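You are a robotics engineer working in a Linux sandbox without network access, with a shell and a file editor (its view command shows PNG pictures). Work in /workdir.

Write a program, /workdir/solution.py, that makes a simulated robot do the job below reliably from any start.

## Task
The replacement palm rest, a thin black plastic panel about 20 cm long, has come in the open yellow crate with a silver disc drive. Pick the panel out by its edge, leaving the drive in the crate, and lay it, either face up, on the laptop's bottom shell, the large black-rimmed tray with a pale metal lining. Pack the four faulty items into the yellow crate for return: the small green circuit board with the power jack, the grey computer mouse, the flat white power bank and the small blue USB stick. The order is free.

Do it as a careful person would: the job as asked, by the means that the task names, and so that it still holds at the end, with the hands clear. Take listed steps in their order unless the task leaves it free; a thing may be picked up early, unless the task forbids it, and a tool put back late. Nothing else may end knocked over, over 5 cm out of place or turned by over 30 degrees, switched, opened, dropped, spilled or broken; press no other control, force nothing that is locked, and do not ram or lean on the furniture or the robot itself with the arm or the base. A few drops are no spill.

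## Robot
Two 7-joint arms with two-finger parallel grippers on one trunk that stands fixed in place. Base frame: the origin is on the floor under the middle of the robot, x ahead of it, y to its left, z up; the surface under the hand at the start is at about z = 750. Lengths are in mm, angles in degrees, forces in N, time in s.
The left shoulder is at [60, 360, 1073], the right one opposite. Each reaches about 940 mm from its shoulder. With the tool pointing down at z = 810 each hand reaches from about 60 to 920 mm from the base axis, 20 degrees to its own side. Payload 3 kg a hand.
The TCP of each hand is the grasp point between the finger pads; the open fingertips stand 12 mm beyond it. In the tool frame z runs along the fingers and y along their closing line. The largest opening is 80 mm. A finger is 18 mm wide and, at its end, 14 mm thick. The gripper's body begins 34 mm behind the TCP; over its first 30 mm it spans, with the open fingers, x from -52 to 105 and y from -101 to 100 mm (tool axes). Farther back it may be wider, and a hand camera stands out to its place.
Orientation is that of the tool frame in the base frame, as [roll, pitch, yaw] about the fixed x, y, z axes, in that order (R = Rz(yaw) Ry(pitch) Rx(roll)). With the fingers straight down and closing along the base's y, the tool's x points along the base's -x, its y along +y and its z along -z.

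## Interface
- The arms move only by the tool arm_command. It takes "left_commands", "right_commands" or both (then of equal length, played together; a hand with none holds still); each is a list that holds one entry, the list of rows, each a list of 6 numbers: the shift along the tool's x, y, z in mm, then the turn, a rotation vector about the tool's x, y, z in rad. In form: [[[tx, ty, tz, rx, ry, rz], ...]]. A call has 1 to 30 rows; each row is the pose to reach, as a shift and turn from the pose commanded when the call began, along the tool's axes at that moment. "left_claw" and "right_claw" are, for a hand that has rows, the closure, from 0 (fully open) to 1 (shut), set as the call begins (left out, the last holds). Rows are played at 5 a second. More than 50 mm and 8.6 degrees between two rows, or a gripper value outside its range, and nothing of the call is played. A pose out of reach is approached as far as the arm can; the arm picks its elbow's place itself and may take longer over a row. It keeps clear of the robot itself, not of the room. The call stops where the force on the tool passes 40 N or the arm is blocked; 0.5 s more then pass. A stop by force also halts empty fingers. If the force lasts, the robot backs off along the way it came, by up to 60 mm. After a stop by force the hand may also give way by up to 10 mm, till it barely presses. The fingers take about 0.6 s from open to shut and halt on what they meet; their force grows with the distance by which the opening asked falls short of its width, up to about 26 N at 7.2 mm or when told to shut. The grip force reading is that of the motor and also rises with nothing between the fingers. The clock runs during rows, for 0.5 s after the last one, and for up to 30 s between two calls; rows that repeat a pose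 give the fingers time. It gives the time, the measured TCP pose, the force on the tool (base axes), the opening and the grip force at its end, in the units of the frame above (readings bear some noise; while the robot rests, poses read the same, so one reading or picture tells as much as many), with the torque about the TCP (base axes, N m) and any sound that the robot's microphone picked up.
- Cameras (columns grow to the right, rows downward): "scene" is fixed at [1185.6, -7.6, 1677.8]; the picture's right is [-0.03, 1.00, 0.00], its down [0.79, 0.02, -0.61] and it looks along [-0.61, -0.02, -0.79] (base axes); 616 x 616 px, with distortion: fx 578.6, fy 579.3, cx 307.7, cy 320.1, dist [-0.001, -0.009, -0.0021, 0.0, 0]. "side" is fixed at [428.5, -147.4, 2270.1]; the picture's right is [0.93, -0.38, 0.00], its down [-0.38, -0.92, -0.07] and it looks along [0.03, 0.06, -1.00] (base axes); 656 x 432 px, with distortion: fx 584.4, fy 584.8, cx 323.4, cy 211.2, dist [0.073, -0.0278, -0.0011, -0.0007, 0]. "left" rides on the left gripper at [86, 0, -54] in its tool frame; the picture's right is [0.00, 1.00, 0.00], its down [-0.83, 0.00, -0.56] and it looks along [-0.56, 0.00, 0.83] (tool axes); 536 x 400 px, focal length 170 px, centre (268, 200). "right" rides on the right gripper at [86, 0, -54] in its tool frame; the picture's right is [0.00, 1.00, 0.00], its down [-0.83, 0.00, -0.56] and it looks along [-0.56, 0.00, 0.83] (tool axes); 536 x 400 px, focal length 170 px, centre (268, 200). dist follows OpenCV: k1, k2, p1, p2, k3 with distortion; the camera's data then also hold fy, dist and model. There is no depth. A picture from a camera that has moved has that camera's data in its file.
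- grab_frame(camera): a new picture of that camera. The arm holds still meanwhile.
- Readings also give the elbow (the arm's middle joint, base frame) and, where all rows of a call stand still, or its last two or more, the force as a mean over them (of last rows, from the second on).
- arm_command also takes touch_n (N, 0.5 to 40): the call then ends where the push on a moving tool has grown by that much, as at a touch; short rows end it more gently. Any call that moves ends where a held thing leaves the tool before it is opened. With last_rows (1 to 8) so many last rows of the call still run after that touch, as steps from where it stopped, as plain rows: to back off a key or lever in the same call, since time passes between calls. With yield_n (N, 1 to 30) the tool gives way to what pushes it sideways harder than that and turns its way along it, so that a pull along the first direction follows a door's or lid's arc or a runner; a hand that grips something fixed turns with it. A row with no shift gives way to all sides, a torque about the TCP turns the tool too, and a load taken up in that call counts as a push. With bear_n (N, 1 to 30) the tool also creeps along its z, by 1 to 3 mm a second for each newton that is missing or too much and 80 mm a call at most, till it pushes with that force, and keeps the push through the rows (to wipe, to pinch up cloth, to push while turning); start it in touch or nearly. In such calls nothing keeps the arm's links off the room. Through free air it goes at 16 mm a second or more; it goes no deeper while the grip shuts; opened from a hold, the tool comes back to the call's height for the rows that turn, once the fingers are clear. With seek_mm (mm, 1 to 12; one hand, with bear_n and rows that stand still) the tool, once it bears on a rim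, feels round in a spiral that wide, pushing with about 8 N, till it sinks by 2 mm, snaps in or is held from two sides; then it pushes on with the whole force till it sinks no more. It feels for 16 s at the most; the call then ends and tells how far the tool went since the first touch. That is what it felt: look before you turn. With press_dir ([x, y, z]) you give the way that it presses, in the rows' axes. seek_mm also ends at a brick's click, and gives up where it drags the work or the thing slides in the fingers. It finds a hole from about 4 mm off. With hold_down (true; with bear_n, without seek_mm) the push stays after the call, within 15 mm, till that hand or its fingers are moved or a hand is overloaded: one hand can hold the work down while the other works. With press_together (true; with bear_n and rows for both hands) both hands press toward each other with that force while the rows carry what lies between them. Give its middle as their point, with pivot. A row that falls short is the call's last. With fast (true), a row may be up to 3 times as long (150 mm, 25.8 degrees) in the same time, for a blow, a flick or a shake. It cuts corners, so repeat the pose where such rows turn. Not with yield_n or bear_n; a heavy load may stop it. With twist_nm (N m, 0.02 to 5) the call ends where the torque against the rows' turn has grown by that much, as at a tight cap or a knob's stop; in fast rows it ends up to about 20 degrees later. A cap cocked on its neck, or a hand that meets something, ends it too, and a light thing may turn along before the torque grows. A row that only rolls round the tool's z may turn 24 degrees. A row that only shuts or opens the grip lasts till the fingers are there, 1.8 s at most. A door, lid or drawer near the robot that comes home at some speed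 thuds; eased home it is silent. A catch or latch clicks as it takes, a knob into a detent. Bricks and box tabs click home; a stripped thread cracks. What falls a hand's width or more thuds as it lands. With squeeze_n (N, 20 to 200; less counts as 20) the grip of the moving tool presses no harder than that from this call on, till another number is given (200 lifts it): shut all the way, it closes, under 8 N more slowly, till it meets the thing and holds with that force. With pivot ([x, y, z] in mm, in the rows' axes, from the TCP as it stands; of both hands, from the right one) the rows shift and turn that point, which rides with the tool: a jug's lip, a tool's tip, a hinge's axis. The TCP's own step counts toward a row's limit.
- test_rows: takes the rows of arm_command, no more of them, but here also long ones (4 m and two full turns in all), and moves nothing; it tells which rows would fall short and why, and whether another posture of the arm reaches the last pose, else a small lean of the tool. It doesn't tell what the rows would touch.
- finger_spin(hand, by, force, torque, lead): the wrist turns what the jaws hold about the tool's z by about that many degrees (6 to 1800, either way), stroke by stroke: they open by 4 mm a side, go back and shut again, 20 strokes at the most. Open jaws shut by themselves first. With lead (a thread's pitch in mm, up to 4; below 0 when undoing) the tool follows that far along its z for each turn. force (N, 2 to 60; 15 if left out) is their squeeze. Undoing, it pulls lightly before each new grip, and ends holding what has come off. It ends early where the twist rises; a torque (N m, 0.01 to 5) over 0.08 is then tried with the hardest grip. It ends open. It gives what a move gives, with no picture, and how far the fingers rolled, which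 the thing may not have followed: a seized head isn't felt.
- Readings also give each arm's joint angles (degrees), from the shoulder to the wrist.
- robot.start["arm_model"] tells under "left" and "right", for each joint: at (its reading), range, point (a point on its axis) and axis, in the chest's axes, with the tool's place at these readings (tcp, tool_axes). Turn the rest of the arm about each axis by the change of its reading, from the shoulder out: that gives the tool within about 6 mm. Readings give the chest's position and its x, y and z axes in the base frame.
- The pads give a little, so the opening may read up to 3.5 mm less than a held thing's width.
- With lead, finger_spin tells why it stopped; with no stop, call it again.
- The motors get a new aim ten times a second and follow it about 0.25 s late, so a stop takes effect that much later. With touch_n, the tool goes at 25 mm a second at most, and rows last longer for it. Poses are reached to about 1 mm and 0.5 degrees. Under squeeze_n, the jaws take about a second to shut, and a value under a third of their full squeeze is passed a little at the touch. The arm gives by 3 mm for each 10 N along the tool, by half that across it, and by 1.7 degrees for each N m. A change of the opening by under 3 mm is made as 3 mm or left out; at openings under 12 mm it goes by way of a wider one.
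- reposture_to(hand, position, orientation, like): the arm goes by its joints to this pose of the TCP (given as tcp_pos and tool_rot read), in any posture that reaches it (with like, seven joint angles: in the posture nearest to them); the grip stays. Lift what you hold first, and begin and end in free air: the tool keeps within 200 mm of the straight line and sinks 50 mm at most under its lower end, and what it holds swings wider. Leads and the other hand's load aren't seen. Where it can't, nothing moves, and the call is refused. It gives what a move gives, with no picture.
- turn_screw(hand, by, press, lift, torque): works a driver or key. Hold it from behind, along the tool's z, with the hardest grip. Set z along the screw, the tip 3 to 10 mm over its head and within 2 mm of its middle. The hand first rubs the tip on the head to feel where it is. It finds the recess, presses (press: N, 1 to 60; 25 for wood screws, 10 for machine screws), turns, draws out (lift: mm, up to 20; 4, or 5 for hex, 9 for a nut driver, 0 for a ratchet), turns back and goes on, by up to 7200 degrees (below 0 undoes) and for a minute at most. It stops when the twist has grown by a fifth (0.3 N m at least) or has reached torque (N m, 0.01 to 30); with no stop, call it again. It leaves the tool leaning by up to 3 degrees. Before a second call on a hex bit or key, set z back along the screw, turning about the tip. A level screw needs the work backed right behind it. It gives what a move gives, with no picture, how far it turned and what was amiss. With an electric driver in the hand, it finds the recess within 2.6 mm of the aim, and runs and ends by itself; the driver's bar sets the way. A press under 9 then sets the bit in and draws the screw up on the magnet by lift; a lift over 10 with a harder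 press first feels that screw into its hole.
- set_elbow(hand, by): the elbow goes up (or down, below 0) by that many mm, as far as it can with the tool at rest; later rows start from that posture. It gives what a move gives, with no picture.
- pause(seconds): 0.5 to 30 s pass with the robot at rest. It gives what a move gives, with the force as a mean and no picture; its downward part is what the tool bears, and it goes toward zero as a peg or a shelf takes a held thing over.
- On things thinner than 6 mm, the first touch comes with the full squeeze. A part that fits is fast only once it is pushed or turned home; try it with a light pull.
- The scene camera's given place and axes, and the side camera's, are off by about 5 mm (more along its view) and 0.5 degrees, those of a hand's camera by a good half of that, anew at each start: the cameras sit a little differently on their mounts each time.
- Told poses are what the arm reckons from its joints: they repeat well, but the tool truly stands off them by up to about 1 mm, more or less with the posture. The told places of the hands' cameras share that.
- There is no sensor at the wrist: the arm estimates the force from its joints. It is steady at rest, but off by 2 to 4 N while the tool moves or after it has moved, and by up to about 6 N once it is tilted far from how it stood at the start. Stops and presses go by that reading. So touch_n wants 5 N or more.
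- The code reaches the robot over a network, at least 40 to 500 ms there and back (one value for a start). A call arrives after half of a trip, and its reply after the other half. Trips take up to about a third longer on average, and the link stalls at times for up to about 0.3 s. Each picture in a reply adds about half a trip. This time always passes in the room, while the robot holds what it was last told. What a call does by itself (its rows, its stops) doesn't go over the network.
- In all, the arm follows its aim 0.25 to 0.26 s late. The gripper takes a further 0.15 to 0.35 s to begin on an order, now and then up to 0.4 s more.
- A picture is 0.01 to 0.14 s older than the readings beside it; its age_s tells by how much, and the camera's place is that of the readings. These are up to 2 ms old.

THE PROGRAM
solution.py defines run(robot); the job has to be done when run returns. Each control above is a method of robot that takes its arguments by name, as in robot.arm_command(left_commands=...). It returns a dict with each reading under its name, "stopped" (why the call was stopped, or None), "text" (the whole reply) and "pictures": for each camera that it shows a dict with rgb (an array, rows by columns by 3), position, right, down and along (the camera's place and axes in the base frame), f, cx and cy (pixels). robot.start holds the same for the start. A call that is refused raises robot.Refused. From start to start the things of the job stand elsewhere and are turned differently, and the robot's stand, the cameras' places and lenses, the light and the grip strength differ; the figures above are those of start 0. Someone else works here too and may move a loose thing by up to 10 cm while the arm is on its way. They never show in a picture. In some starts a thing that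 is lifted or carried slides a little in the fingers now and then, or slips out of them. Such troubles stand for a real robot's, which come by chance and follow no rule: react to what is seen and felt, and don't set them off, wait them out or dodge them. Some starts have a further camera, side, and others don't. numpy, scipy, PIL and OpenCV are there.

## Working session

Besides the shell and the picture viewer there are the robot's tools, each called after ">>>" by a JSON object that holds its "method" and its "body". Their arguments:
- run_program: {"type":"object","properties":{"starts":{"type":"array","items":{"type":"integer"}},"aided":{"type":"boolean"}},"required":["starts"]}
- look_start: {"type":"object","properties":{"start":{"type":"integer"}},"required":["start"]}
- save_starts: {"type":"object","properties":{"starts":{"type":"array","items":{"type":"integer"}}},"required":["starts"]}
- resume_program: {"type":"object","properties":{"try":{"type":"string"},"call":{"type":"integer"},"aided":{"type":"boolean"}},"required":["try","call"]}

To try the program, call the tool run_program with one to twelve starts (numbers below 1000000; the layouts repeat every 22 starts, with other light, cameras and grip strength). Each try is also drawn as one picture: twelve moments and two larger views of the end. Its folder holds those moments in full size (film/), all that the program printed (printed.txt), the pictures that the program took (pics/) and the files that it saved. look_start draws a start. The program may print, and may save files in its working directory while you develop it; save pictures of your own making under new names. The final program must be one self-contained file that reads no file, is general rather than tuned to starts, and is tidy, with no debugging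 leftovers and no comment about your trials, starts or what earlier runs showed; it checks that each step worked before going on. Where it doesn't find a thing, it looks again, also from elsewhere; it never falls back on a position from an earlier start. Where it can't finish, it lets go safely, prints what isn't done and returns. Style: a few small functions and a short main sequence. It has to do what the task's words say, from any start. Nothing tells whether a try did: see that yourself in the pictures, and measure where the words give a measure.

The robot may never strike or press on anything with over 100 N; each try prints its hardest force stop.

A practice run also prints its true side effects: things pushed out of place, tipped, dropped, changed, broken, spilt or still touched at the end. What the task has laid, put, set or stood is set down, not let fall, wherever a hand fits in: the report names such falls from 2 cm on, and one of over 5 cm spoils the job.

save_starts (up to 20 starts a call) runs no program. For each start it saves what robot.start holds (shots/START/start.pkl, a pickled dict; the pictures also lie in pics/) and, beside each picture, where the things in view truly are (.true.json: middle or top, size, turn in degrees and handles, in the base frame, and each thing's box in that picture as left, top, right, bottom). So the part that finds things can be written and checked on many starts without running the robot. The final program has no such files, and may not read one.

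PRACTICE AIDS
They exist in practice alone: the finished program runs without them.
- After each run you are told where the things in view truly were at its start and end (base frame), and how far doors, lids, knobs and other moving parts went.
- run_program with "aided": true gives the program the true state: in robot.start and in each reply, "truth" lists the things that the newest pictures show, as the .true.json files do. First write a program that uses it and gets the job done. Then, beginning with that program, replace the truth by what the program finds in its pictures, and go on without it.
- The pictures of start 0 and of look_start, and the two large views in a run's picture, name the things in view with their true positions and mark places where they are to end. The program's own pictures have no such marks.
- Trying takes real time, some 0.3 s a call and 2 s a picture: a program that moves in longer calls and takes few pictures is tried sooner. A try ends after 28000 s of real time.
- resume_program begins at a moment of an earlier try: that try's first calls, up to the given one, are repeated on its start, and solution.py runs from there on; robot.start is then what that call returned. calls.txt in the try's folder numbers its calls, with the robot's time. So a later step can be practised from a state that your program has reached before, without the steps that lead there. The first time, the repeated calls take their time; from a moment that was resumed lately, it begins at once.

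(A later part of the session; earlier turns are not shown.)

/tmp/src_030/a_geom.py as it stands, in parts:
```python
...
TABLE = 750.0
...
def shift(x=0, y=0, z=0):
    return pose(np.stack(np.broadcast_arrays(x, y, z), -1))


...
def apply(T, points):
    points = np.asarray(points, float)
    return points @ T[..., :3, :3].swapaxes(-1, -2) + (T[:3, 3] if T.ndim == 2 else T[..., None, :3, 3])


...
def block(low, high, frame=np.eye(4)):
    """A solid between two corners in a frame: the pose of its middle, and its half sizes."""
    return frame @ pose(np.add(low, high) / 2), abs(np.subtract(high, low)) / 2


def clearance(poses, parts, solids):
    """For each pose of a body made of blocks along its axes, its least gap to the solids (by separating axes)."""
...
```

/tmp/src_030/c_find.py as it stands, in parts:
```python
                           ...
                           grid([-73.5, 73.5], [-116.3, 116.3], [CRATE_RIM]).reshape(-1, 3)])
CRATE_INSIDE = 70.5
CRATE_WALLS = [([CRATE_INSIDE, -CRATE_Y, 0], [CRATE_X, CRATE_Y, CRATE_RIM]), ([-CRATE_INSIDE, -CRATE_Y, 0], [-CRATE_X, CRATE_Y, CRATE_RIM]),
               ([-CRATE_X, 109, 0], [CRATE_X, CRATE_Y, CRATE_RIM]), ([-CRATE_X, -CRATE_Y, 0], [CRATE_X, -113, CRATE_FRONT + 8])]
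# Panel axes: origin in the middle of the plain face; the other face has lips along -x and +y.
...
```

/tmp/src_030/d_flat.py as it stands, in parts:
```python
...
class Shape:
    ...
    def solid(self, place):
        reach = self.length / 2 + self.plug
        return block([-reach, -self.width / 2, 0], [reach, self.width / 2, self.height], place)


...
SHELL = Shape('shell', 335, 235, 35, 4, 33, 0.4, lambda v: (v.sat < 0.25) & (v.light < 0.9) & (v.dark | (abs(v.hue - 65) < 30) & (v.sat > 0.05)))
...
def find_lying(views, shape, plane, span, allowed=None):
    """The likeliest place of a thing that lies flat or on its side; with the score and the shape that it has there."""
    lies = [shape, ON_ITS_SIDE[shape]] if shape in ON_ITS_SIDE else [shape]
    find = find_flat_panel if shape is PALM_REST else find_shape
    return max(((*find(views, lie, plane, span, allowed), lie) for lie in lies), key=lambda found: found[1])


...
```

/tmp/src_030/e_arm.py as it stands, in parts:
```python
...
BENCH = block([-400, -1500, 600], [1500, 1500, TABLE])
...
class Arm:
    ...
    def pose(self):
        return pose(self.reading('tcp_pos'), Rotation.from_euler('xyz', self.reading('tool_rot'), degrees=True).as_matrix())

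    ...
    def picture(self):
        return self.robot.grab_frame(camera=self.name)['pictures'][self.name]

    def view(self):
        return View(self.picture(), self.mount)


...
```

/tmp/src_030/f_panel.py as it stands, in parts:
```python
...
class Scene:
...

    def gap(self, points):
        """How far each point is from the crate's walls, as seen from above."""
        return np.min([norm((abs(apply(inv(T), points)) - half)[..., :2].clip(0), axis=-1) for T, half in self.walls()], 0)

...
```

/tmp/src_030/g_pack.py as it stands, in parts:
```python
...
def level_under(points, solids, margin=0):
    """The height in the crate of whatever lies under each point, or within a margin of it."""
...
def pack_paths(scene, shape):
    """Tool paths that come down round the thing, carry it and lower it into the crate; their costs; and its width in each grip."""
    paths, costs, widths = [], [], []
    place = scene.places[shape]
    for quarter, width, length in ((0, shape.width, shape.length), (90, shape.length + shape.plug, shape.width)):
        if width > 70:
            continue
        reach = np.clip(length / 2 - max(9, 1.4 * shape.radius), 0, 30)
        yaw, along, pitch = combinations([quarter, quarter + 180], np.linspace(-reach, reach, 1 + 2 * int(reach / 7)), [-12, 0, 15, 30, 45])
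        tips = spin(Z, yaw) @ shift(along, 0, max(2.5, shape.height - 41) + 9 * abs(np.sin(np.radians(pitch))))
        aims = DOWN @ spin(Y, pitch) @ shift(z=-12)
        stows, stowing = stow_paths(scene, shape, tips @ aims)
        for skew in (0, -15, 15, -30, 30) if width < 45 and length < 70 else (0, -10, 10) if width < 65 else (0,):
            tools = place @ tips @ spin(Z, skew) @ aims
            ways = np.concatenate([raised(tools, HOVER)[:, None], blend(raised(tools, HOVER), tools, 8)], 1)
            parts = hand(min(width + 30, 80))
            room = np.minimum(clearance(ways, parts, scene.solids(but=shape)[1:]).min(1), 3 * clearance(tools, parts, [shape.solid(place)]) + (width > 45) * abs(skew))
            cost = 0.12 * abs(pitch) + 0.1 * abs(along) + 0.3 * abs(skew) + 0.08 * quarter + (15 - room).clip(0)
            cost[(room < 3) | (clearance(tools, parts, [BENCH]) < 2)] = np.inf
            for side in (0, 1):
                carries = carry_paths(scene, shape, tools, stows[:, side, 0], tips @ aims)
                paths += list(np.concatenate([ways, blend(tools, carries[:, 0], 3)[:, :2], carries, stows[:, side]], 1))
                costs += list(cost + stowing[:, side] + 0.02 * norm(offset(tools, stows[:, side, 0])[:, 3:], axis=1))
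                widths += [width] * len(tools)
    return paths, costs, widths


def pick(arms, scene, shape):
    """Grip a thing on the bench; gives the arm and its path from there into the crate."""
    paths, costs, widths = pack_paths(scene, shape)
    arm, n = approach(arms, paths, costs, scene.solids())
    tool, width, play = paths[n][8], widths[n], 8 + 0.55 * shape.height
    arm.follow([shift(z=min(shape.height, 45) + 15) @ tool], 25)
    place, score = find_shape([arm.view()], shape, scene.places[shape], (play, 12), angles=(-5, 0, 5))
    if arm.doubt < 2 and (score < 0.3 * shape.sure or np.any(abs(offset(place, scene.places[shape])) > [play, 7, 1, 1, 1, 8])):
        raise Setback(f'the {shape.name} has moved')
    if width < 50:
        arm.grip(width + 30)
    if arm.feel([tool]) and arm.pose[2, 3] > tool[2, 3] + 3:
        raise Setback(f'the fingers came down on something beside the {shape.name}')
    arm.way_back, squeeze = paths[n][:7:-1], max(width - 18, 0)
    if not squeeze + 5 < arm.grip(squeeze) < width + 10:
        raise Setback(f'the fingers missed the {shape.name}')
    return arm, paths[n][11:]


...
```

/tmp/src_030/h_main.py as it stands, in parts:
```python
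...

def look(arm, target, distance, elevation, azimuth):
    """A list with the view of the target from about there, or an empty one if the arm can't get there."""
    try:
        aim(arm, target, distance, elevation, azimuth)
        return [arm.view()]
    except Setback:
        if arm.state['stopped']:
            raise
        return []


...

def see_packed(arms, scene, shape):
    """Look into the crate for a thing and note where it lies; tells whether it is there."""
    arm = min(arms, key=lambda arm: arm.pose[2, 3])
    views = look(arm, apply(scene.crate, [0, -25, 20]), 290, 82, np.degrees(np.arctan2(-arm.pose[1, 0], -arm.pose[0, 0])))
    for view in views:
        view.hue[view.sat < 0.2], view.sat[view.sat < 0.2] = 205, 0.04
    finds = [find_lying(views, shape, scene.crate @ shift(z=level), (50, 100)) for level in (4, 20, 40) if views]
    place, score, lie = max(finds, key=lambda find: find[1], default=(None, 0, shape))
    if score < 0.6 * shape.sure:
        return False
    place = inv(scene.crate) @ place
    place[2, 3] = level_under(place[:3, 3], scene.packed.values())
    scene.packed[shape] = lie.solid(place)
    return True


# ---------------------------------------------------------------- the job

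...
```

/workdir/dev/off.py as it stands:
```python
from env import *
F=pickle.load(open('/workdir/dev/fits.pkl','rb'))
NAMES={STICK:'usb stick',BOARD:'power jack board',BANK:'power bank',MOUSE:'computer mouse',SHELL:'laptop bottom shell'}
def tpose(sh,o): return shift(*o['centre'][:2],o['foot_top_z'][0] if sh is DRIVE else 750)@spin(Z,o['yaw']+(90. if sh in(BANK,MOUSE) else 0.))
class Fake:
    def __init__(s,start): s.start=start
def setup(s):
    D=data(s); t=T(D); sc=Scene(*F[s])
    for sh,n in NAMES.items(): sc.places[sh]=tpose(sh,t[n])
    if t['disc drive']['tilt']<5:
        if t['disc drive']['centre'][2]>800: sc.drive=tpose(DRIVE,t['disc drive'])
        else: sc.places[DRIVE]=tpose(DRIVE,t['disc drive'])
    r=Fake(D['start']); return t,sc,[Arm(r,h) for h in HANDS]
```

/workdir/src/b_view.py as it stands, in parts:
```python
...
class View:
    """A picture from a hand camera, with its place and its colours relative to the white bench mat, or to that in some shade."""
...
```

```bash
cd /workdir; python - <<'E'
def sub(p,a,b):
    s=open(p).read(); assert s.count(a)==1,(p,a,s.count(a)); open(p,'w').write(s.replace(a,b))
sub('src/e_arm.py','''    def view(self):
        return View(self.picture(), self.mount)''','''    def view(self, shade=1):
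        return View(self.picture(), self.mount, shade)''')
sub('src/h_main.py','''def look(arm, target, distance, elevation, azimuth):''','''def look(arm, target, distance, elevation, azimuth, shade=1):''')
sub('src/h_main.py','''        return [arm.view()]
    except''','''        return [arm.view(shade)]
    except''')
s=open('src/h_main.py').read()
a=s.index('def see_packed'); b=s.index('# ---------------------------------------------------------------- the job')
s=s[:a]+'''def see_packed(arms, scene, shape):
    """Look into the crate for a thing, from a second side if need be, and note where it lies; tells whether it is there."""
    arm = min(arms, key=lambda arm: arm.pose[2, 3])
    for azimuth in (np.degrees(np.arctan2(-arm.pose[1, 0], -arm.pose[0, 0])), 0):
        views = look(arm, apply(scene.crate, [0, -25, 20]), 290, 82, azimuth, CRATE_SHADE)
        finds = [find_lying(views, shape, scene.crate @ shift(z=level), (50, 100)) for level in (4, 20, 40) if views]
        place, score, lie = max(finds, key=lambda find: find[1], default=(None, 0, shape))
        if score > 0.85 * shape.sure:
            place = inv(scene.crate) @ place
            place[2, 3] = level_under(place[:3, 3], scene.packed.values())
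            scene.packed[shape] = lie.solid(place)
            return True
    return False


'''+s[b:]
open('src/h_main.py','w').write(s)
sub('src/c_find.py','CRATE_INSIDE = 70.5\n','CRATE_INSIDE = 70.5\nCRATE_SHADE = np.array([0.86, 0.84, 0.8])\n')
sub('src/g_pack.py','''            cost[(room < 3) | (clearance(tools, parts, [BENCH]) < 2)] = np.inf
''','''            cost += (-clearance(tools, parts, scene.clutter())).clip(0, 15)
            off_the_end = abs(along) + width / 2 * np.tan(np.radians(abs(skew))) > length / 2 - 7
            cost[(room < 3) | (clearance(tools, parts, [BENCH]) < 2) | off_the_end] = np.inf
''')
sub('src/g_pack.py','arm.pose[2, 3] > tool[2, 3] + 3:','arm.pose[2, 3] > tool[2, 3] + 0.3 * min(shape.height, 20):')
sub('src/f_panel.py','''    def gap(self, points):''','''    def clutter(self):
        """The part of the bench level with the shell, where tools and parts stand about."""
        return [block([T[0, 3] - 165, -1500, TABLE], [1500, 1500, TABLE + 47]) for shape, T in self.places.items() if shape is SHELL]

    def gap(self, points):''')
E
cat dev/t14.py
```

```text
from off import *
for s in (map(int,sys.argv[1:]) if sys.argv[1:] else range(44,66)):
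    t,sc,arms=setup(s)
    if s%22 not in (1,10,15,16,19): sc.places.pop(DRIVE,None); sc.packed[DRIVE]=DRIVE.solid(shift(z=4))
    print('layout',s%22)
    for sh in ITEMS:
        t0=time.time(); paths,costs,widths=pack_paths(sc,sh); t1=time.time()
        W=best_ways(arms,paths,costs,sc.solids())
        if not W: print('  ',sh.name,'NONE',min(costs),'drag',len(best_ways(arms,*drag_paths(sc,sh),sc.solids()))); continue
        c,n,arm,q=W[0]; P=paths[n]; g=inv(sc.places[sh])@P[8]
        o='   %-9s %.0f/%.0f/%.0f w%d grip x %3.0f pitch %3.0f %s t %.1f %.1f'%(sh.name[:7]+' '+arm.name[0],c,costs[n],min(costs),widths[n],(inv(g)[0,3]),np.degrees(np.arcsin(g[2,0])),'R' if q is not None else ' ',t1-t0,time.time()-t1)
        L=inv(sc.crate)@P[-1]; I=L@inv(g)
        o+=' | turn %3.0f tool %s pitch %.0f tilt %.0f'%(norm(offset(P[8],P[-1])[3:]),L[:3,3].round(),np.degrees(np.arcsin(L[2,0])),np.degrees(np.arccos(min(1,I[2,2]))))
        o+=' room %.0f'%min(clearance(path_through(P[11:26],5,2),hand(widths[n]),sc.solids(but=sh)).min(),clearance(path_through(P[11:26],5,2)@inv(g),[sh.solid(np.eye(4))],sc.solids(but=sh)).min())
        lv=level_under(apply(I,grid([-1,0,1],[-1,0,1],[0]).reshape(-1,3)*sh.solid(I)[1]),sc.packed.values()).max()
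        sc.packed[sh]=sh.solid(shift(*I[:2,3],lv)@spin(Z,np.degrees(np.arctan2(I[1,0],I[0,0]))))
        print(o,flush=True); del sc.places[sh]
```

```bash
cd /workdir/dev; sed -i 's/c,n,arm,q=W\[0\]/c,n,arm=W[0]; q=None/' t14.py; (python t14.py $(seq 44 54) > /tmp/o1.txt &  python t14.py $(seq 55 65) > /tmp/o2.txt; wait); cat /tmp/o1.txt /tmp/o2.txt | sed 's/ t [0-9.]* [0-9.]* | turn *[0-9]* tool \[[^]]*\]//' | awk '/layout/{printf "\n%s %s:",$1,$2; next} {gsub(/ +/," "); printf "%s;", $0}' | sed 's/grip x //g; s/pitch /p/g; s/tilt /t/g; s/room /r/g; s/USB sti/U/g; s/circuit/C/g; s/power b/B/g; s/mouse/M/g'
```

```text
layout 0: U r 21/14/12 w18 -14 p-0 p8 t8 r22; C r 20/17/15 w40 14 p-0 p8 t8 r22; B l 26/20/13 w68 -14 p-12 p-0 t12 r22; M r 27/14/11 w60 -9 p15 p16 t1 r22;
layout 1: U l 15/13/13 w18 9 p30 p8 t22 r22; C l 32/25/24 w60 6 p30 p8 t22 r22; B l 55/47/21 w68 -1 p45 p8 t37 r22; M r 49/35/16 w60 6 p15 p8 t7 r22;
layout 2: U l 23/19/13 w18 -1 p15 p8 t7 r22; C r 25/19/14 w40 -8 p15 p16 t1 r22; B l 39/31/13 w68 -23 p30 p8 t22 r22; M r 26/19/17 w60 -9 p15 p16 t1 r22;
layout 3: U l 20/18/16 w18 6 p15 p8 t7 r22; C l 19/17/15 w40 -8 p15 p16 t1 r22; B l 40/36/25 w68 -10 p30 p8 t22 r22; M r 27/21/18 w60 -9 p15 p16 t1 r22;
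layout 4: U r 18/15/12 w18 -8 p15 p16 t1 r22; C l 24/18/15 w40 -8 p15 p16 t1 r22; B l 43/26/13 w68 -23 p30 p24 t6 r28; M l 31/23/12 w60 0 p-0 p-0 t0 r22;
layout 5: U l 22/18/17 w18 3 p30 p8 t22 r22; C r 21/18/15 w40 -8 p15 p16 t1 r22; B l 44/39/24 w68 3 p30 p-0 t30 r22; M r 38/28/23 w60 -9 p15 p16 t1 r22;
layout 6: U r 24/17/13 w18 -3 p30 p16 t14 r22; C r 33/29/21 w60 -4 p30 p16 t14 r22; B l 49/25/25 w68 -30 p-0 p16 t16 r22; M l 31/19/15 w60 -7 p-12 p-0 t12 r22;
layout 7: U l 26/18/12 w18 -3 p30 p16 t14 r22; C l 25/16/14 w40 -1 p15 p8 t7 r22; B l 56/40/25 w68 3 p30 p-0 t30 r22; M r 34/22/19 w60 -9 p15 p16 t1 r22;
layout 8: U r 20/17/17 w18 -3 p30 p16 t14 r22; C r 22/17/14 w40 -8 p15 p16 t1 r22; B l 25/21/13 w68 -23 p30 p24 t6 r22; M r 43/37/36 w60 -3 p30 p8 t22 r22;
layout 9: U l 18/14/12 w18 -1 p15 p8 t7 r22; C r 21/17/14 w40 -8 p15 p16 t1 r22; B l 30/25/12 w68 -23 p30 p24 t6 r28; M r 27/16/12 w60 -1 p15 p8 t7 r22;
layout 10: U l 23/19/19 w18 9 p30 p8 t22 r22; C r 18/12/12 w40 0 p-0 p-0 t0 r22; B r 32/20/13 w68 -28 p-12 p8 t20 r27; M r 22/13/10 w60 -17 p15 p8 t7 r22;
layout 11: U l 23/20/17 w18 -3 p30 p16 t14 r22; C r 32/22/15 w40 -3 p30 p16 t14 r22; B r 38/29/28 w68 -30 p-0 p24 t24 r22; M l 46/23/14 w60 6 p15 p8 t7 r22;
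layout 12: U l 17/14/12 w18 -1 p15 p8 t7 r22; C l 20/18/15 w40 -8 p15 p16 t1 r22; B r 35/14/13 w68 -6 p-12 p-0 t12 r22; M r 24/17/11 w60 -9 p15 p16 t1 r22;
layout 13: U l 20/18/17 w18 -10 p30 p16 t14 r22; C r 30/24/14 w60 -10 p-12 p16 t28 r23; B l 47/35/20 w68 -16 p30 p16 t14 r22; M r 24/16/11 w60 -9 p15 p16 t1 r22;
layout 14: U r 20/15/12 w18 -8 p15 p16 t1 r22; C l 20/19/15 w40 -1 p15 p8 t7 r22; B l 37/28/13 w68 -16 p30 p16 t14 r22; M l 26/14/11 w60 -16 p-0 p-0 t0 r22;
layout 15: U l 17/16/13 w18 6 p15 p8 t7 r22; C r 24/17/13 w40 -14 p-0 p16 t16 r36; B l 41/28/13 w68 -23 p30 p24 t6 r28; M r 67/43/19 w60 -4 p30 p8 t22 r22;
layout 16: U l 15/13/13 w18 9 p30 p8 t22 r22; C r 20/16/15 w40 6 p15 p8 t7 r22; B r 32/15/13 w68 -30 p-0 p8 t8 r22; M r 15/13/10 w60 -17 p15 p8 t7 r22;
layout 17: U r 34/30/26 w18 -9 p30 p16 t14 r22; C l 26/24/22 w40 4 p45 p24 t21 r22; B l 32/20/14 w68 -29 p30 p16 t14 r22; M r 29/15/11 w60 -1 p15 p8 t7 r22;
layout 18: U r 19/14/12 w18 -1 p15 p8 t7 r22; C r 19/17/14 w40 -8 p15 p16 t1 r22; B l 39/30/25 w68 -8 p15 p-0 t15 r22; M r 19/15/11 w60 -9 p15 p16 t1 r22;
layout 19: U r 26/14/13 w18 -13 p-12 p8 t20 r22; C l 20/17/12 w40 -3 p30 p8 t22 r22; B l 33/28/13 w68 -29 p30 p16 t14 r22; M r 14/13/10 w60 -17 p15 p8 t7 r22;
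layout 20: U l 29/26/25 w18 -3 p30 p16 t14 r22; C r 26/19/14 w40 -14 p-0 p16 t16 r22; B r 28/17/13 w68 -30 p-0 p16 t16 r22; M r 25/16/12 w60 -9 p15 p16 t1 r22;
layout 21: U l 25/15/12 w18 6 p15 p8 t7 r22; C l 26/20/14 w40 -4 p30 p24 t6 r22; B l 47/35/25 w68 -10 p30 p8 t22 r22; M l 35/18/18 w60 -8 p-0 p-0 t0 r22;
```

```bash
cd /workdir; ./mk src/*.py dev/hook.py; rm -rf /tmp/src_031; cp -r src /tmp/src_031
```

```text
(no output)
```

>>> {"method": "run_program", "body": {"starts": [111,112,113,114,116,117,120,123,125,126,128,130], "aided": true}}

```text
start 111: the program ran to its end; ended at 349 s after 148 calls; force stops 0; side effects: none; picture: runs/031_start111/film.png
truly, at the start (base frame, mm): palm rest middle [361.0, 10.0, 836.0], turned -170.0 degrees; laptop bottom shell middle [731.0, 33.0, 775.0], turned 90.0 degrees; power bank middle [332.0, 395.0, 758.0], turned 157.0 degrees; parts bin middle [400.0, -101.0, 812.0], turned -71.0 degrees; power jack board middle [350.0, 308.0, 757.0], turned 49.0 degrees; computer mouse middle [328.0, -458.0, 769.0], turned -91.0 degrees; usb stick middle [434.0, 271.0, 754.0], turned -21.0 degrees; steel parts dish middle [630.0, 350.0, 759.0], turned 86.0 degrees; tweezers middle [558.0, 306.0, 754.0], turned 90.0 degrees; tweezers leg middle [552.0, 303.0, 754.0], turned to -0.0 degrees (shut 0.0, open 6.0); modem card middle [778.0, 315.0, 754.0], turned 78.0 degrees; laptop speaker middle [783.0, 274.0, 756.0], turned 105.0 degrees; small plastic cup middle [600.0, 530.0, 772.0], turned 90.0 degrees; soldering iron cord middle [732.0, -227.0, 777.0]; bit case lid middle [814.0, 297.0, 753.0], turned to 180.0 degrees (shut 0.0, open 180.0); latch block middle [824.0, 330.0, 757.0], turned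 110.0 degrees
truly, at the end (base frame, mm): palm rest middle [728.0, 80.0, 783.0], turned 179.0 degrees; laptop bottom shell middle [731.0, 33.0, 775.0], turned 90.0 degrees; power bank middle [402.0, -101.0, 775.0], turned 19.0 degrees; parts bin middle [400.0, -102.0, 812.0], turned -71.0 degrees; power jack board middle [342.0, -110.0, 769.0], turned 16.0 degrees; computer mouse middle [405.0, -96.0, 801.0], turned -161.0 degrees; usb stick middle [329.0, -100.0, 758.0], turned -68.0 degrees
truly, parts that move: tweezers leg turns from 0 (shut) to 6 (open) degrees: -0 at the start, -0 to -0 on the way, -0 at the end; bit case lid turns from 0 (shut) to 180 (open) degrees: 180 at the start, 180 to 180 on the way, 180 at the end; disc drive tray slides from 0 (shut) to 95 (open) mm: 0 at the start, 0 to 0 on the way, 0 at the end; fan rotor turns from 0 (shut) to 360 (open) degrees: 0 at the start, 0 to 0 on the way, 0 at the end; bench socket switch turns from -14 (shut) to 14 (open) degrees: -14 at the start, -14 to -14 on the way, -14 at the end; disc drive eject button slides from 0 (shut) to 2 (open) mm: -0 at the start, -0 to -0 on the way, -0 at the end; hinge leaf turns from 0 (shut) to 175 (open) degrees: -0 at the start, -0 to -0 on the way, -0 at the end
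The drive is not seen lying in the crate; it is left where it is.
sim 349 s, real 509 s

start 112: the program ran to its end; ended at 357 s after 154 calls; force stops 0; side effects: none; picture: runs/031_start112/film.png
truly, at the start (base frame, mm): palm rest middle [360.0, -50.0, 881.0], turned 180.0 degrees; laptop bottom shell middle [731.0, -17.0, 775.0], turned 90.0 degrees; power bank middle [434.0, 476.0, 757.0], turned 99.0 degrees; parts bin middle [394.0, -112.0, 812.0], turned 118.0 degrees; power jack board middle [326.0, 148.0, 757.0], turned -44.0 degrees; computer mouse middle [465.0, -319.0, 769.0], turned 131.0 degrees; usb stick middle [514.0, 115.0, 754.0], turned -148.0 degrees; disc drive eject button middle [377.0, -123.0, 890.0], slid to -0.0 (shut 0.0, open 2.0); disc drive tray middle [352.0, -69.0, 889.0], slid to 0.0 (shut 0.0, open 95.0); disc drive middle [356.0, -58.0, 890.0], turned -173.0 degrees; tweezers leg middle [552.0, 253.0, 754.0], turned to -0.0 degrees (shut 0.0, open 6.0); soldering iron cord middle [732.0, -277.0, 777.0]; tweezers middle [558.0, 256.0, 754.0], turned 90.0 degrees; steel parts dish middle [630.0, 300.0, 759.0], turned 86.0 degrees; soldering iron plug middle [615.0, -470.0, 807.0], turned 90.0 degrees; laptop display middle [746.0, -31.0, 758.0], turned 90.0 degrees
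truly, at the end (base frame, mm): palm rest middle [739.0, -10.0, 782.0], turned 85.0 degrees; laptop bottom shell middle [732.0, -18.0, 775.0], turned 90.0 degrees; power bank middle [394.0, -118.0, 782.0], turned 28.0 degrees; parts bin middle [396.0, -117.0, 812.0], turned 118.0 degrees; power jack board middle [463.0, -124.0, 774.0], turned -67.0 degrees; computer mouse middle [396.0, -120.0, 810.0], turned -146.0 degrees; usb stick middle [441.0, -65.0, 771.0], turned -62.0 degrees
truly, parts that move: disc drive eject button slides from 0 (shut) to 2 (open) mm: -0 at the start, -0 to -0 on the way, -0 at the end; disc drive tray slides from 0 (shut) to 95 (open) mm: 0 at the start, 0 to 0 on the way, 0 at the end; tweezers leg turns from 0 (shut) to 6 (open) degrees: -0 at the start, -0 to -0 on the way, -0 at the end; bit case lid turns from 0 (shut) to 180 (open) degrees: 180 at the start, 180 to 180 on the way, 180 at the end; bench socket switch turns from -14 (shut) to 14 (open) degrees: -14 at the start, -14 to -14 on the way, -14 at the end; fan rotor turns from 0 (shut) to 360 (open) degrees: 0 at the start, 0 to 0 on the way, 0 at the end; multimeter dial turns from 0 (shut) to 120 (open) degrees: 0 at the start, 0 to 0 on the way, 0 at the end
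Setback: the right arm was stopped: stopped in row 5 (right hand): the held thing left the tool; the commanded pose is now the measured one
sim 357 s, real 536 s

start 113: the program ran to its end; ended at 338 s after 142 calls; force stops 0; side effects: none; picture: runs/031_start113/film.png
truly, at the start (base frame, mm): palm rest middle [460.0, 50.0, 881.0], turned 180.0 degrees; laptop bottom shell middle [831.0, 83.0, 775.0], turned 90.0 degrees; power bank middle [485.0, 436.0, 758.0], turned 167.0 degrees; parts bin middle [518.0, -41.0, 812.0], turned -4.0 degrees; power jack board middle [637.0, 182.0, 757.0], turned -179.0 degrees; computer mouse middle [478.0, -305.0, 769.0], turned 118.0 degrees; usb stick middle [602.0, 253.0, 754.0], turned -142.0 degrees; disc drive eject button middle [477.0, -23.0, 890.0], slid to -0.0 (shut 0.0, open 2.0); disc drive tray middle [452.0, 31.0, 889.0], slid to 0.0 (shut 0.0, open 95.0); disc drive middle [456.0, 42.0, 890.0], turned -173.0 degrees; soldering iron plug middle [715.0, -370.0, 807.0], turned 90.0 degrees; soldering iron cord middle [832.0, -177.0, 777.0]; tweezers leg middle [652.0, 353.0, 754.0], turned to -0.0 degrees (shut 0.0, open 6.0); tweezers middle [658.0, 356.0, 754.0], turned 90.0 degrees
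truly, at the end (base frame, mm): palm rest middle [830.0, 66.0, 786.0], turned -85.0 degrees; laptop bottom shell middle [831.0, 83.0, 775.0], turned 90.0 degrees; power bank middle [522.0, -40.0, 782.0], turned 86.0 degrees; parts bin middle [522.0, -42.0, 812.0], turned -4.0 degrees; power jack board middle [483.0, -93.0, 783.0], turned 176.0 degrees; computer mouse middle [522.0, -42.0, 809.0], turned 88.0 degrees; usb stick middle [483.0, -97.0, 771.0], turned 177.0 degrees
truly, parts that move: disc drive eject button slides from 0 (shut) to 2 (open) mm: -0 at the start, -0 to -0 on the way, -0 at the end; disc drive tray slides from 0 (shut) to 95 (open) mm: 0 at the start, 0 to 0 on the way, 0 at the end; tweezers leg turns from 0 (shut) to 6 (open) degrees: -0 at the start, -0 to -0 on the way, -0 at the end; bench socket switch turns from -14 (shut) to 14 (open) degrees: -14 at the start, -14 to -14 on the way, -14 at the end; bit case lid turns from 0 (shut) to 180 (open) degrees: 180 at the start, 180 to 180 on the way, 180 at the end; fan rotor turns from 0 (shut) to 360 (open) degrees: 0 at the start, 0 to 0 on the way, 0 at the end; multimeter dial turns from 0 (shut) to 120 (open) degrees: 0 at the start, 0 to 0 on the way, 0 at the end
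sim 338 s, real 542 s

start 114: the program ran to its end; ended at 364 s after 150 calls; force stops 0; side effects: power bank was let fall 2 cm into its place; picture: runs/031_start114/film.png
truly, at the start (base frame, mm): palm rest middle [360.0, -50.0, 881.0], turned 180.0 degrees; laptop bottom shell middle [731.0, -17.0, 775.0], turned 90.0 degrees; power bank middle [305.0, 483.0, 757.0], turned 167.0 degrees; parts bin middle [440.0, -77.0, 812.0], turned -163.0 degrees; power jack board middle [407.0, 142.0, 757.0], turned 132.0 degrees; computer mouse middle [375.0, -288.0, 769.0], turned -5.0 degrees; usb stick middle [352.0, 243.0, 754.0], turned -1.0 degrees; small plastic cup middle [600.0, 480.0, 772.0], turned 90.0 degrees; disc drive middle [356.0, -58.0, 890.0], turned -173.0 degrees; disc drive tray middle [352.0, -69.0, 889.0], slid to 0.0 (shut 0.0, open 95.0); steel parts dish middle [630.0, 300.0, 759.0], turned 86.0 degrees; tweezers leg middle [552.0, 253.0, 754.0], turned to -0.0 degrees (shut 0.0, open 6.0); foam swab middle [618.0, 534.0, 753.0], turned 1.0 degrees; tweezers middle [558.0, 256.0, 754.0], turned 90.0 degrees; multimeter dial middle [669.0, 600.0, 783.0], turned to 0.0 degrees (shut 0.0, open 120.0); laptop display middle [746.0, -31.0, 758.0], turned 90.0 degrees
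truly, at the end (base frame, mm): palm rest middle [731.0, -31.0, 786.0], turned -180.0 degrees; laptop bottom shell middle [731.0, -17.0, 775.0], turned 90.0 degrees; power bank middle [433.0, -80.0, 782.0], turned 107.0 degrees; parts bin middle [433.0, -78.0, 812.0], turned -163.0 degrees; power jack board middle [379.0, -32.0, 783.0], turned -163.0 degrees; computer mouse middle [430.0, -79.0, 809.0], turned 99.0 degrees; usb stick middle [392.0, -24.0, 771.0], turned 19.0 degrees
truly, parts that move: disc drive tray slides from 0 (shut) to 95 (open) mm: 0 at the start, 0 to 0 on the way, 0 at the end; tweezers leg turns from 0 (shut) to 6 (open) degrees: -0 at the start, -0 to -0 on the way, -0 at the end; multimeter dial turns from 0 (shut) to 120 (open) degrees: 0 at the start, 0 to 0 on the way, 0 at the end; bit case lid turns from 0 (shut) to 180 (open) degrees: 180 at the start, 180 to 180 on the way, 180 at the end; bench socket switch turns from -14 (shut) to 14 (open) degrees: -14 at the start, -14 to -14 on the way, -14 at the end; fan rotor turns from 0 (shut) to 360 (open) degrees: 0 at the start, 0 to 0 on the way, 0 at the end
sim 364 s, real 586 s

start 116: the program ran to its end; ended at 428 s after 181 calls; force stops 0; side effects: none; picture: runs/031_start116/film.png
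truly, at the start (base frame, mm): palm rest middle [410.0, 0.0, 881.0], turned -180.0 degrees; laptop bottom shell middle [781.0, 33.0, 775.0], turned 90.0 degrees; power bank middle [541.0, 528.0, 758.0], turned -171.0 degrees; parts bin middle [454.0, 16.0, 812.0], turned -99.0 degrees; power jack board middle [387.0, 185.0, 757.0], turned 10.0 degrees; computer mouse middle [405.0, -365.0, 769.0], turned 15.0 degrees; usb stick middle [529.0, 174.0, 754.0], turned 112.0 degrees; disc drive eject button middle [427.0, -73.0, 890.0], slid to -0.0 (shut 0.0, open 2.0); disc drive middle [406.0, -8.0, 890.0], turned -173.0 degrees; disc drive tray middle [402.0, -19.0, 889.0], slid to 0.0 (shut 0.0, open 95.0); tweezers leg middle [602.0, 303.0, 754.0], turned to -0.0 degrees (shut 0.0, open 6.0); tweezers middle [608.0, 306.0, 754.0], turned 90.0 degrees; soldering iron cord middle [782.0, -227.0, 777.0]; laptop display middle [796.0, 19.0, 758.0], turned 90.0 degrees; steel parts dish middle [680.0, 350.0, 759.0], turned 86.0 degrees; soldering iron plug middle [665.0, -420.0, 807.0], turned 90.0 degrees
truly, at the end (base frame, mm): palm rest middle [780.0, 84.0, 788.0], turned 180.0 degrees; laptop bottom shell middle [781.0, 34.0, 775.0], turned 90.0 degrees; power bank middle [459.0, 23.0, 784.0], turned 170.0 degrees; parts bin middle [453.0, 24.0, 812.0], turned -100.0 degrees; power jack board middle [417.0, 70.0, 779.0], turned -101.0 degrees; computer mouse middle [458.0, 26.0, 811.0], turned -9.0 degrees; usb stick middle [389.0, 13.0, 771.0], turned 66.0 degrees
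truly, parts that move: disc drive eject button slides from 0 (shut) to 2 (open) mm: -0 at the start, -0 to -0 on the way, -0 at the end; disc drive tray slides from 0 (shut) to 95 (open) mm: 0 at the start, 0 to 0 on the way, 0 at the end; tweezers leg turns from 0 (shut) to 6 (open) degrees: -0 at the start, -0 to -0 on the way, -0 at the end; bench socket switch turns from -14 (shut) to 14 (open) degrees: -14 at the start, -14 to -14 on the way, -14 at the end; fan rotor turns from 0 (shut) to 360 (open) degrees: 0 at the start, 0 to 0 on the way, 0 at the end; hinge leaf turns from 0 (shut) to 175 (open) degrees: -0 at the start, -0 to -0 on the way, -0 at the end; bit case lid turns from 0 (shut) to 180 (open) degrees: 180 at the start, 180 to 180 on the way, 180 at the end; multimeter dial turns from 0 (shut) to 120 (open) degrees: 0 at the start, 0 to 0 on the way, 0 at the end
Setback: the right arm was stopped: stopped in row 5 (right hand): the held thing left the tool; the commanded pose is now the measured one
Setback: the right arm was stopped: stopped in row 6 (right hand): the held thing left the tool; the commanded pose is now the measured one
Setback: the right arm was stopped: stopped in row 7 (right hand): the held thing left the tool; the commanded pose is now the measured one
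sim 428 s, real 586 s

start 117: the program ran to its end; ended at 335 s after 150 calls; force stops 0; side effects: none; picture: runs/031_start117/film.png
truly, at the start (base frame, mm): palm rest middle [310.0, -50.0, 881.0], turned -180.0 degrees; laptop bottom shell middle [681.0, -17.0, 775.0], turned 90.0 degrees; power bank middle [296.0, 521.0, 757.0], turned -162.0 degrees; parts bin middle [298.0, -131.0, 812.0], turned -2.0 degrees; power jack board middle [411.0, 189.0, 757.0], turned -165.0 degrees; computer mouse middle [337.0, -522.0, 769.0], turned -149.0 degrees; usb stick middle [366.0, 271.0, 754.0], turned 40.0 degrees; disc drive middle [306.0, -58.0, 890.0], turned -173.0 degrees; disc drive tray middle [302.0, -69.0, 889.0], slid to 0.0 (shut 0.0, open 95.0); soldering iron cord middle [682.0, -277.0, 777.0]; laptop display middle [696.0, -31.0, 758.0], turned 90.0 degrees; display hinge rail middle [741.0, -215.0, 754.0], turned 177.0 degrees; soldering iron plug middle [565.0, -470.0, 807.0], turned 90.0 degrees; steel parts dish middle [580.0, 300.0, 759.0], turned 86.0 degrees; copper braid coil middle [793.0, -233.0, 752.0], turned 90.0 degrees; tweezers middle [508.0, 256.0, 754.0], turned 90.0 degrees
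truly, at the end (base frame, mm): palm rest middle [684.0, -26.0, 786.0], turned -85.0 degrees; laptop bottom shell middle [681.0, -17.0, 775.0], turned 90.0 degrees; power bank middle [286.0, -154.0, 788.0], turned 87.0 degrees; parts bin middle [287.0, -134.0, 812.0], turned -3.0 degrees; power jack board middle [278.0, -175.0, 777.0], turned -147.0 degrees; computer mouse middle [280.0, -123.0, 808.0], turned -105.0 degrees; usb stick middle [282.0, -208.0, 771.0], turned 11.0 degrees
truly, parts that move: disc drive tray slides from 0 (shut) to 95 (open) mm: 0 at the start, 0 to 0 on the way, 0 at the end; tweezers leg turns from 0 (shut) to 6 (open) degrees: -0 at the start, -0 to -0 on the way, -0 at the end; bit case lid turns from 0 (shut) to 180 (open) degrees: 180 at the start, 180 to 180 on the way, 180 at the end; bench socket switch turns from -14 (shut) to 14 (open) degrees: -14 at the start, -14 to -14 on the way, -14 at the end; fan rotor turns from 0 (shut) to 360 (open) degrees: 0 at the start, 0 to 0 on the way, 0 at the end; multimeter dial turns from 0 (shut) to 120 (open) degrees: 0 at the start, 0 to 0 on the way, 0 at the end; board holder jaw slides from 0 (shut) to 60 (open) mm: -0 at the start, -0 to -0 on the way, -0 at the end
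sim 335 s, real 524 s

start 120: the program ran to its end; ended at 450 s after 197 calls; force stops 0; side effects: none; picture: runs/031_start120/film.png
truly, at the start (base frame, mm): palm rest middle [468.0, -41.0, 839.0], turned -164.0 degrees; laptop bottom shell middle [831.0, -17.0, 775.0], turned 90.0 degrees; power bank middle [478.0, 343.0, 758.0], turned 97.0 degrees; parts bin middle [548.0, 52.0, 812.0], turned -178.0 degrees; power jack board middle [403.0, 183.0, 757.0], turned 170.0 degrees; computer mouse middle [469.0, -404.0, 769.0], turned -47.0 degrees; usb stick middle [503.0, 220.0, 754.0], turned 63.0 degrees; tweezers leg middle [652.0, 253.0, 754.0], turned to -0.0 degrees (shut 0.0, open 6.0); tweezers middle [658.0, 256.0, 754.0], turned 90.0 degrees; soldering iron cord middle [832.0, -277.0, 777.0]; soldering iron plug middle [715.0, -470.0, 807.0], turned 90.0 degrees; steel parts dish middle [730.0, 300.0, 759.0], turned 86.0 degrees
truly, at the end (base frame, mm): palm rest middle [832.0, 4.0, 785.0], turned 91.0 degrees; laptop bottom shell middle [831.0, -17.0, 775.0], turned 90.0 degrees; power bank middle [553.0, 53.0, 773.0], turned 94.0 degrees; parts bin middle [553.0, 52.0, 812.0], turned -176.0 degrees; power jack board middle [524.0, 108.0, 770.0], turned -173.0 degrees; computer mouse middle [549.0, 45.0, 799.0], turned -83.0 degrees; usb stick middle [530.0, 115.0, 758.0], turned 5.0 degrees
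truly, parts that move: tweezers leg turns from 0 (shut) to 6 (open) degrees: -0 at the start, -0 to -0 on the way, -0 at the end; bit case lid turns from 0 (shut) to 180 (open) degrees: 180 at the start, 180 to 180 on the way, 180 at the end; disc drive tray slides from 0 (shut) to 95 (open) mm: 0 at the start, 0 to 0 on the way, 0 at the end; fan rotor turns from 0 (shut) to 360 (open) degrees: 0 at the start, 0 to 0 on the way, 0 at the end; hinge leaf turns from 0 (shut) to 175 (open) degrees: -0 at the start, -0 to -0 on the way, -0 at the end; multimeter dial turns from 0 (shut) to 120 (open) degrees: 0 at the start, 0 to 0 on the way, 0 at the end; bench socket switch turns from -14 (shut) to 14 (open) degrees: -14 at the start, -14 to -14 on the way, -14 at the end; disc drive eject button slides from 0 (shut) to 2 (open) mm: -0 at the start, -0 to -0 on the way, -0 at the end
The drive is not seen lying in the crate; it is left where it is.
Setback: the power bank has moved
Setback: the right arm was stopped: stopped in row 4 (right hand): the held thing left the tool; the commanded pose is now the measured one
Setback: the right arm was stopped: stopped in row 12 (right hand): the held thing left the tool; the commanded pose is now the measured one
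sim 450 s, real 623 s

start 123: the program ran to its end; ended at 405 s after 160 calls; force stops 0; side effects: none; picture: runs/031_start123/film.png
truly, at the start (base frame, mm): palm rest middle [360.0, -50.0, 881.0], turned -180.0 degrees; laptop bottom shell middle [731.0, -17.0, 775.0], turned 90.0 degrees; power bank middle [442.0, 369.0, 758.0], turned 77.0 degrees; parts bin middle [380.0, -6.0, 812.0], turned 118.0 degrees; power jack board middle [305.0, 261.0, 757.0], turned -90.0 degrees; computer mouse middle [413.0, -518.0, 769.0], turned -95.0 degrees; usb stick middle [484.0, 212.0, 754.0], turned 171.0 degrees; disc drive middle [356.0, -58.0, 890.0], turned -173.0 degrees; disc drive tray middle [352.0, -69.0, 889.0], slid to 0.0 (shut 0.0, open 95.0); tweezers leg middle [552.0, 253.0, 754.0], turned to -0.0 degrees (shut 0.0, open 6.0); steel parts dish middle [630.0, 300.0, 759.0], turned 86.0 degrees; tweezers middle [558.0, 256.0, 754.0], turned 90.0 degrees; soldering iron cord middle [732.0, -277.0, 777.0]; small plastic cup middle [600.0, 480.0, 772.0], turned 90.0 degrees
truly, at the end (base frame, mm): palm rest middle [751.0, -15.0, 782.0], turned -90.0 degrees; laptop bottom shell middle [731.0, -17.0, 775.0], turned 90.0 degrees; power bank middle [376.0, 2.0, 782.0], turned 28.0 degrees; parts bin middle [377.0, 3.0, 812.0], turned 118.0 degrees; power jack board middle [448.0, 12.0, 762.0], turned -56.0 degrees; computer mouse middle [374.0, 3.0, 809.0], turned 28.0 degrees; usb stick middle [418.0, 62.0, 758.0], turned 118.0 degrees
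truly, parts that move: disc drive tray slides from 0 (shut) to 95 (open) mm: 0 at the start, 0 to 0 on the way, 0 at the end; tweezers leg turns from 0 (shut) to 6 (open) degrees: -0 at the start, -0 to -0 on the way, -0 at the end; bit case lid turns from 0 (shut) to 180 (open) degrees: 180 at the start, 180 to 180 on the way, 180 at the end; bench socket switch turns from -14 (shut) to 14 (open) degrees: -14 at the start, -14 to -14 on the way, -14 at the end; fan rotor turns from 0 (shut) to 360 (open) degrees: 0 at the start, 0 to 0 on the way, 0 at the end; board holder jaw slides from 0 (shut) to 60 (open) mm: -0 at the start, -0 to -0 on the way, -0 at the end
Setback: the circuit board has moved
sim 404 s, real 553 s

start 125: the program ran to its end; ended at 455 s after 191 calls; force stops 0; side effects: usb stick was let fall 2 cm into its place; picture: runs/031_start125/film.png
truly, at the start (base frame, mm): palm rest middle [332.0, -98.0, 832.0], turned 179.0 degrees; laptop bottom shell middle [731.0, -67.0, 775.0], turned 90.0 degrees; power bank middle [334.0, 444.0, 757.0], turned -39.0 degrees; parts bin middle [435.0, -191.0, 812.0], turned 179.0 degrees; power jack board middle [356.0, 270.0, 757.0], turned 132.0 degrees; computer mouse middle [442.0, -394.0, 769.0], turned -55.0 degrees; usb stick middle [478.0, 86.0, 754.0], turned -5.0 degrees; steel parts dish middle [630.0, 250.0, 759.0], turned 86.0 degrees; tweezers middle [558.0, 206.0, 754.0], turned 90.0 degrees; tweezers leg middle [552.0, 203.0, 754.0], turned to -0.0 degrees (shut 0.0, open 6.0); modem card middle [778.0, 215.0, 754.0], turned 78.0 degrees; soldering iron cord middle [732.0, -327.0, 777.0]; laptop speaker middle [783.0, 174.0, 756.0], turned 105.0 degrees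; soldering iron plug middle [615.0, -520.0, 807.0], turned 90.0 degrees; bit case lid middle [814.0, 197.0, 753.0], turned to 180.0 degrees (shut 0.0, open 180.0); latch block middle [824.0, 230.0, 757.0], turned 110.0 degrees
truly, at the end (base frame, mm): palm rest middle [732.0, -77.0, 786.0], turned -88.0 degrees; laptop bottom shell middle [731.0, -67.0, 775.0], turned 90.0 degrees; power bank middle [440.0, -191.0, 773.0], turned -92.0 degrees; parts bin middle [440.0, -190.0, 812.0], turned 178.0 degrees; power jack board middle [472.0, -130.0, 770.0], turned 178.0 degrees; computer mouse middle [435.0, -185.0, 800.0], turned 78.0 degrees; usb stick middle [462.0, -125.0, 758.0], turned 179.0 degrees
truly, parts that move: tweezers leg turns from 0 (shut) to 6 (open) degrees: -0 at the start, -0 to -0 on the way, -0 at the end; bit case lid turns from 0 (shut) to 180 (open) degrees: 180 at the start, 180 to 180 on the way, 180 at the end; multimeter dial turns from 0 (shut) to 120 (open) degrees: 0 at the start, 0 to 0 on the way, 0 at the end; disc drive tray slides from 0 (shut) to 95 (open) mm: 0 at the start, 0 to 0 on the way, 0 at the end; bench socket switch turns from -14 (shut) to 14 (open) degrees: -14 at the start, -14 to -14 on the way, -14 at the end; fan rotor turns from 0 (shut) to 360 (open) degrees: 0 at the start, 0 to 0 on the way, 0 at the end; disc drive eject button slides from 0 (shut) to 2 (open) mm: -0 at the start, -0 to -0 on the way, -0 at the end
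The drive is not seen lying in the crate; it is left where it is.
sim 455 s, real 619 s

start 126: the program ran to its end; ended at 593 s after 267 calls; force stops 0; side effects: usb stick was let fall 2 cm into its place; picture: runs/031_start126/film.png
truly, at the start (base frame, mm): palm rest middle [395.0, -44.0, 832.0], turned -167.0 degrees; laptop bottom shell middle [781.0, -17.0, 775.0], turned 90.0 degrees; power bank middle [360.0, 326.0, 758.0], turned 168.0 degrees; parts bin middle [490.0, 7.0, 812.0], turned 13.0 degrees; power jack board middle [339.0, 133.0, 757.0], turned 98.0 degrees; computer mouse middle [543.0, -450.0, 769.0], turned -105.0 degrees; usb stick middle [464.0, 383.0, 754.0], turned 28.0 degrees; tweezers leg middle [602.0, 253.0, 754.0], turned to -0.0 degrees (shut 0.0, open 6.0); tweezers middle [608.0, 256.0, 754.0], turned 90.0 degrees; steel parts dish middle [680.0, 300.0, 759.0], turned 86.0 degrees; disc drive middle [359.0, -56.0, 804.0], turned -167.0 degrees; disc drive tray middle [359.0, -67.0, 800.0], slid to 0.0 (shut 0.0, open 95.0); small plastic cup middle [650.0, 480.0, 772.0], turned 90.0 degrees
truly, at the end (base frame, mm): palm rest middle [781.0, -36.0, 786.0], turned -88.0 degrees; laptop bottom shell middle [781.0, -17.0, 775.0], turned 90.0 degrees; power bank middle [504.0, 12.0, 776.0], turned -77.0 degrees; parts bin middle [505.0, 11.0, 812.0], turned 13.0 degrees; power jack board middle [483.0, -42.0, 765.0], turned 33.0 degrees; computer mouse middle [495.0, 15.0, 801.0], turned -78.0 degrees; usb stick middle [514.0, -63.0, 758.0], turned 20.0 degrees
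truly, parts that move: tweezers leg turns from 0 (shut) to 6 (open) degrees: -0 at the start, -0 to -0 on the way, -0 at the end; disc drive tray slides from 0 (shut) to 95 (open) mm: 0 at the start, 0 to 0 on the way, 0 at the end; bit case lid turns from 0 (shut) to 180 (open) degrees: 180 at the start, 180 to 180 on the way, 180 at the end; bench socket switch turns from -14 (shut) to 14 (open) degrees: -14 at the start, -14 to -14 on the way, -14 at the end; fan rotor turns from 0 (shut) to 360 (open) degrees: 0 at the start, 0 to 0 on the way, 0 at the end; multimeter dial turns from 0 (shut) to 120 (open) degrees: 0 at the start, 0 to 0 on the way, 0 at the end; disc drive eject button slides from 0 (shut) to 2 (open) mm: -0 at the start, -0 to -0 on the way, -0 at the end
The drive is not seen lying in the crate; it is left where it is.
Setback: the crate has moved
Setback: the right arm was stopped: stopped in row 9 (right hand): the held thing left the tool; the commanded pose is now the measured one
Setback: the right arm was stopped: stopped in row 13 (right hand): the held thing left the tool; the commanded pose is now the measured one
sim 592 s, real 776 s

start 128: the program ran to its end; ended at 386 s after 160 calls; force stops 0; side effects: none; picture: runs/031_start128/film.png
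truly, at the start (base frame, mm): palm rest middle [410.0, -50.0, 881.0], turned 180.0 degrees; laptop bottom shell middle [781.0, -17.0, 775.0], turned 90.0 degrees; power bank middle [541.0, 380.0, 758.0], turned -89.0 degrees; parts bin middle [475.0, -33.0, 812.0], turned 63.0 degrees; power jack board middle [360.0, 170.0, 757.0], turned 66.0 degrees; computer mouse middle [472.0, -254.0, 769.0], turned -68.0 degrees; usb stick middle [459.0, 185.0, 754.0], turned -81.0 degrees; disc drive eject button middle [427.0, -123.0, 890.0], slid to -0.0 (shut 0.0, open 2.0); disc drive middle [406.0, -58.0, 890.0], turned -173.0 degrees; disc drive tray middle [402.0, -69.0, 889.0], slid to 0.0 (shut 0.0, open 95.0); small plastic cup middle [650.0, 480.0, 772.0], turned 90.0 degrees; tweezers leg middle [602.0, 253.0, 754.0], turned to -0.0 degrees (shut 0.0, open 6.0); steel parts dish middle [680.0, 300.0, 759.0], turned 86.0 degrees; tweezers middle [608.0, 256.0, 754.0], turned 90.0 degrees; foam swab middle [668.0, 534.0, 753.0], turned 1.0 degrees; multimeter dial middle [719.0, 600.0, 783.0], turned to 0.0 degrees (shut 0.0, open 120.0)
truly, at the end (base frame, mm): palm rest middle [777.0, 8.0, 785.0], turned 178.0 degrees; laptop bottom shell middle [781.0, -17.0, 775.0], turned 90.0 degrees; power bank middle [477.0, -28.0, 782.0], turned 152.0 degrees; parts bin middle [479.0, -29.0, 812.0], turned 62.0 degrees; power jack board middle [509.0, -85.0, 774.0], turned 62.0 degrees; computer mouse middle [479.0, -25.0, 809.0], turned -26.0 degrees; usb stick middle [530.0, -30.0, 771.0], turned -117.0 degrees
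truly, parts that move: disc drive eject button slides from 0 (shut) to 2 (open) mm: -0 at the start, -0 to -0 on the way, -0 at the end; disc drive tray slides from 0 (shut) to 95 (open) mm: 0 at the start, 0 to 0 on the way, 0 at the end; tweezers leg turns from 0 (shut) to 6 (open) degrees: -0 at the start, -0 to -0 on the way, -0 at the end; multimeter dial turns from 0 (shut) to 120 (open) degrees: 0 at the start, 0 to 0 on the way, 0 at the end; bench socket switch turns from -14 (shut) to 14 (open) degrees: -14 at the start, -14 to -14 on the way, -14 at the end; fan rotor turns from 0 (shut) to 360 (open) degrees: 0 at the start, 0 to 0 on the way, 0 at the end; bit case lid turns from 0 (shut) to 180 (open) degrees: 180 at the start, 180 to 180 on the way, 180 at the end
Setback: the power bank has moved
sim 386 s, real 566 s

start 130: the program ran to its end; ended at 462 s after 167 calls; force stops 0; side effects: none; picture: runs/031_start130/film.png
truly, at the start (base frame, mm): palm rest middle [410.0, -50.0, 881.0], turned 180.0 degrees; laptop bottom shell middle [781.0, -17.0, 775.0], turned 90.0 degrees; power bank middle [407.0, 338.0, 758.0], turned 48.0 degrees; parts bin middle [405.0, -120.0, 812.0], turned 2.0 degrees; power jack board middle [439.0, 217.0, 757.0], turned 50.0 degrees; computer mouse middle [506.0, -390.0, 769.0], turned 7.0 degrees; usb stick middle [517.0, 44.0, 754.0], turned 135.0 degrees; tweezers leg middle [602.0, 253.0, 754.0], turned to -0.0 degrees (shut 0.0, open 6.0); tweezers middle [608.0, 256.0, 754.0], turned 90.0 degrees; disc drive tray middle [402.0, -69.0, 889.0], slid to 0.0 (shut 0.0, open 95.0); disc drive middle [406.0, -58.0, 890.0], turned -173.0 degrees; steel parts dish middle [680.0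, 300.0, 759.0], turned 86.0 degrees; small plastic cup middle [650.0, 480.0, 772.0], turned 90.0 degrees; foam swab middle [668.0, 534.0, 753.0], turned 1.0 degrees; modem card middle [828.0, 265.0, 754.0], turned 78.0 degrees; laptop speaker middle [833.0, 224.0, 756.0], turned 105.0 degrees
truly, at the end (base frame, mm): palm rest middle [784.0, -26.0, 786.0], turned -87.0 degrees; laptop bottom shell middle [781.0, -17.0, 775.0], turned 90.0 degrees; power bank middle [398.0, -118.0, 781.0], turned -89.0 degrees; parts bin middle [398.0, -121.0, 812.0], turned 1.0 degrees; power jack board middle [433.0, -172.0, 774.0], turned 2.0 degrees; computer mouse middle [397.0, -119.0, 808.0], turned 89.0 degrees; usb stick middle [359.0, -185.0, 771.0], turned -177.0 degrees
truly, parts that move: tweezers leg turns from 0 (shut) to 6 (open) degrees: -0 at the start, -0 to -0 on the way, -0 at the end; disc drive tray slides from 0 (shut) to 95 (open) mm: 0 at the start, 0 to 0 on the way, 0 at the end; bit case lid turns from 0 (shut) to 180 (open) degrees: 180 at the start, 180 to 180 on the way, 180 at the end; bench socket switch turns from -14 (shut) to 14 (open) degrees: -14 at the start, -14 to -14 on the way, -14 at the end; fan rotor turns from 0 (shut) to 360 (open) degrees: 0 at the start, 0 to 0 on the way, 0 at the end; multimeter dial turns from 0 (shut) to 120 (open) degrees: 0 at the start, 0 to 0 on the way, 0 at the end
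Setback: the fingers came down on something beside the power bank
sim 462 s, real 601 s
```

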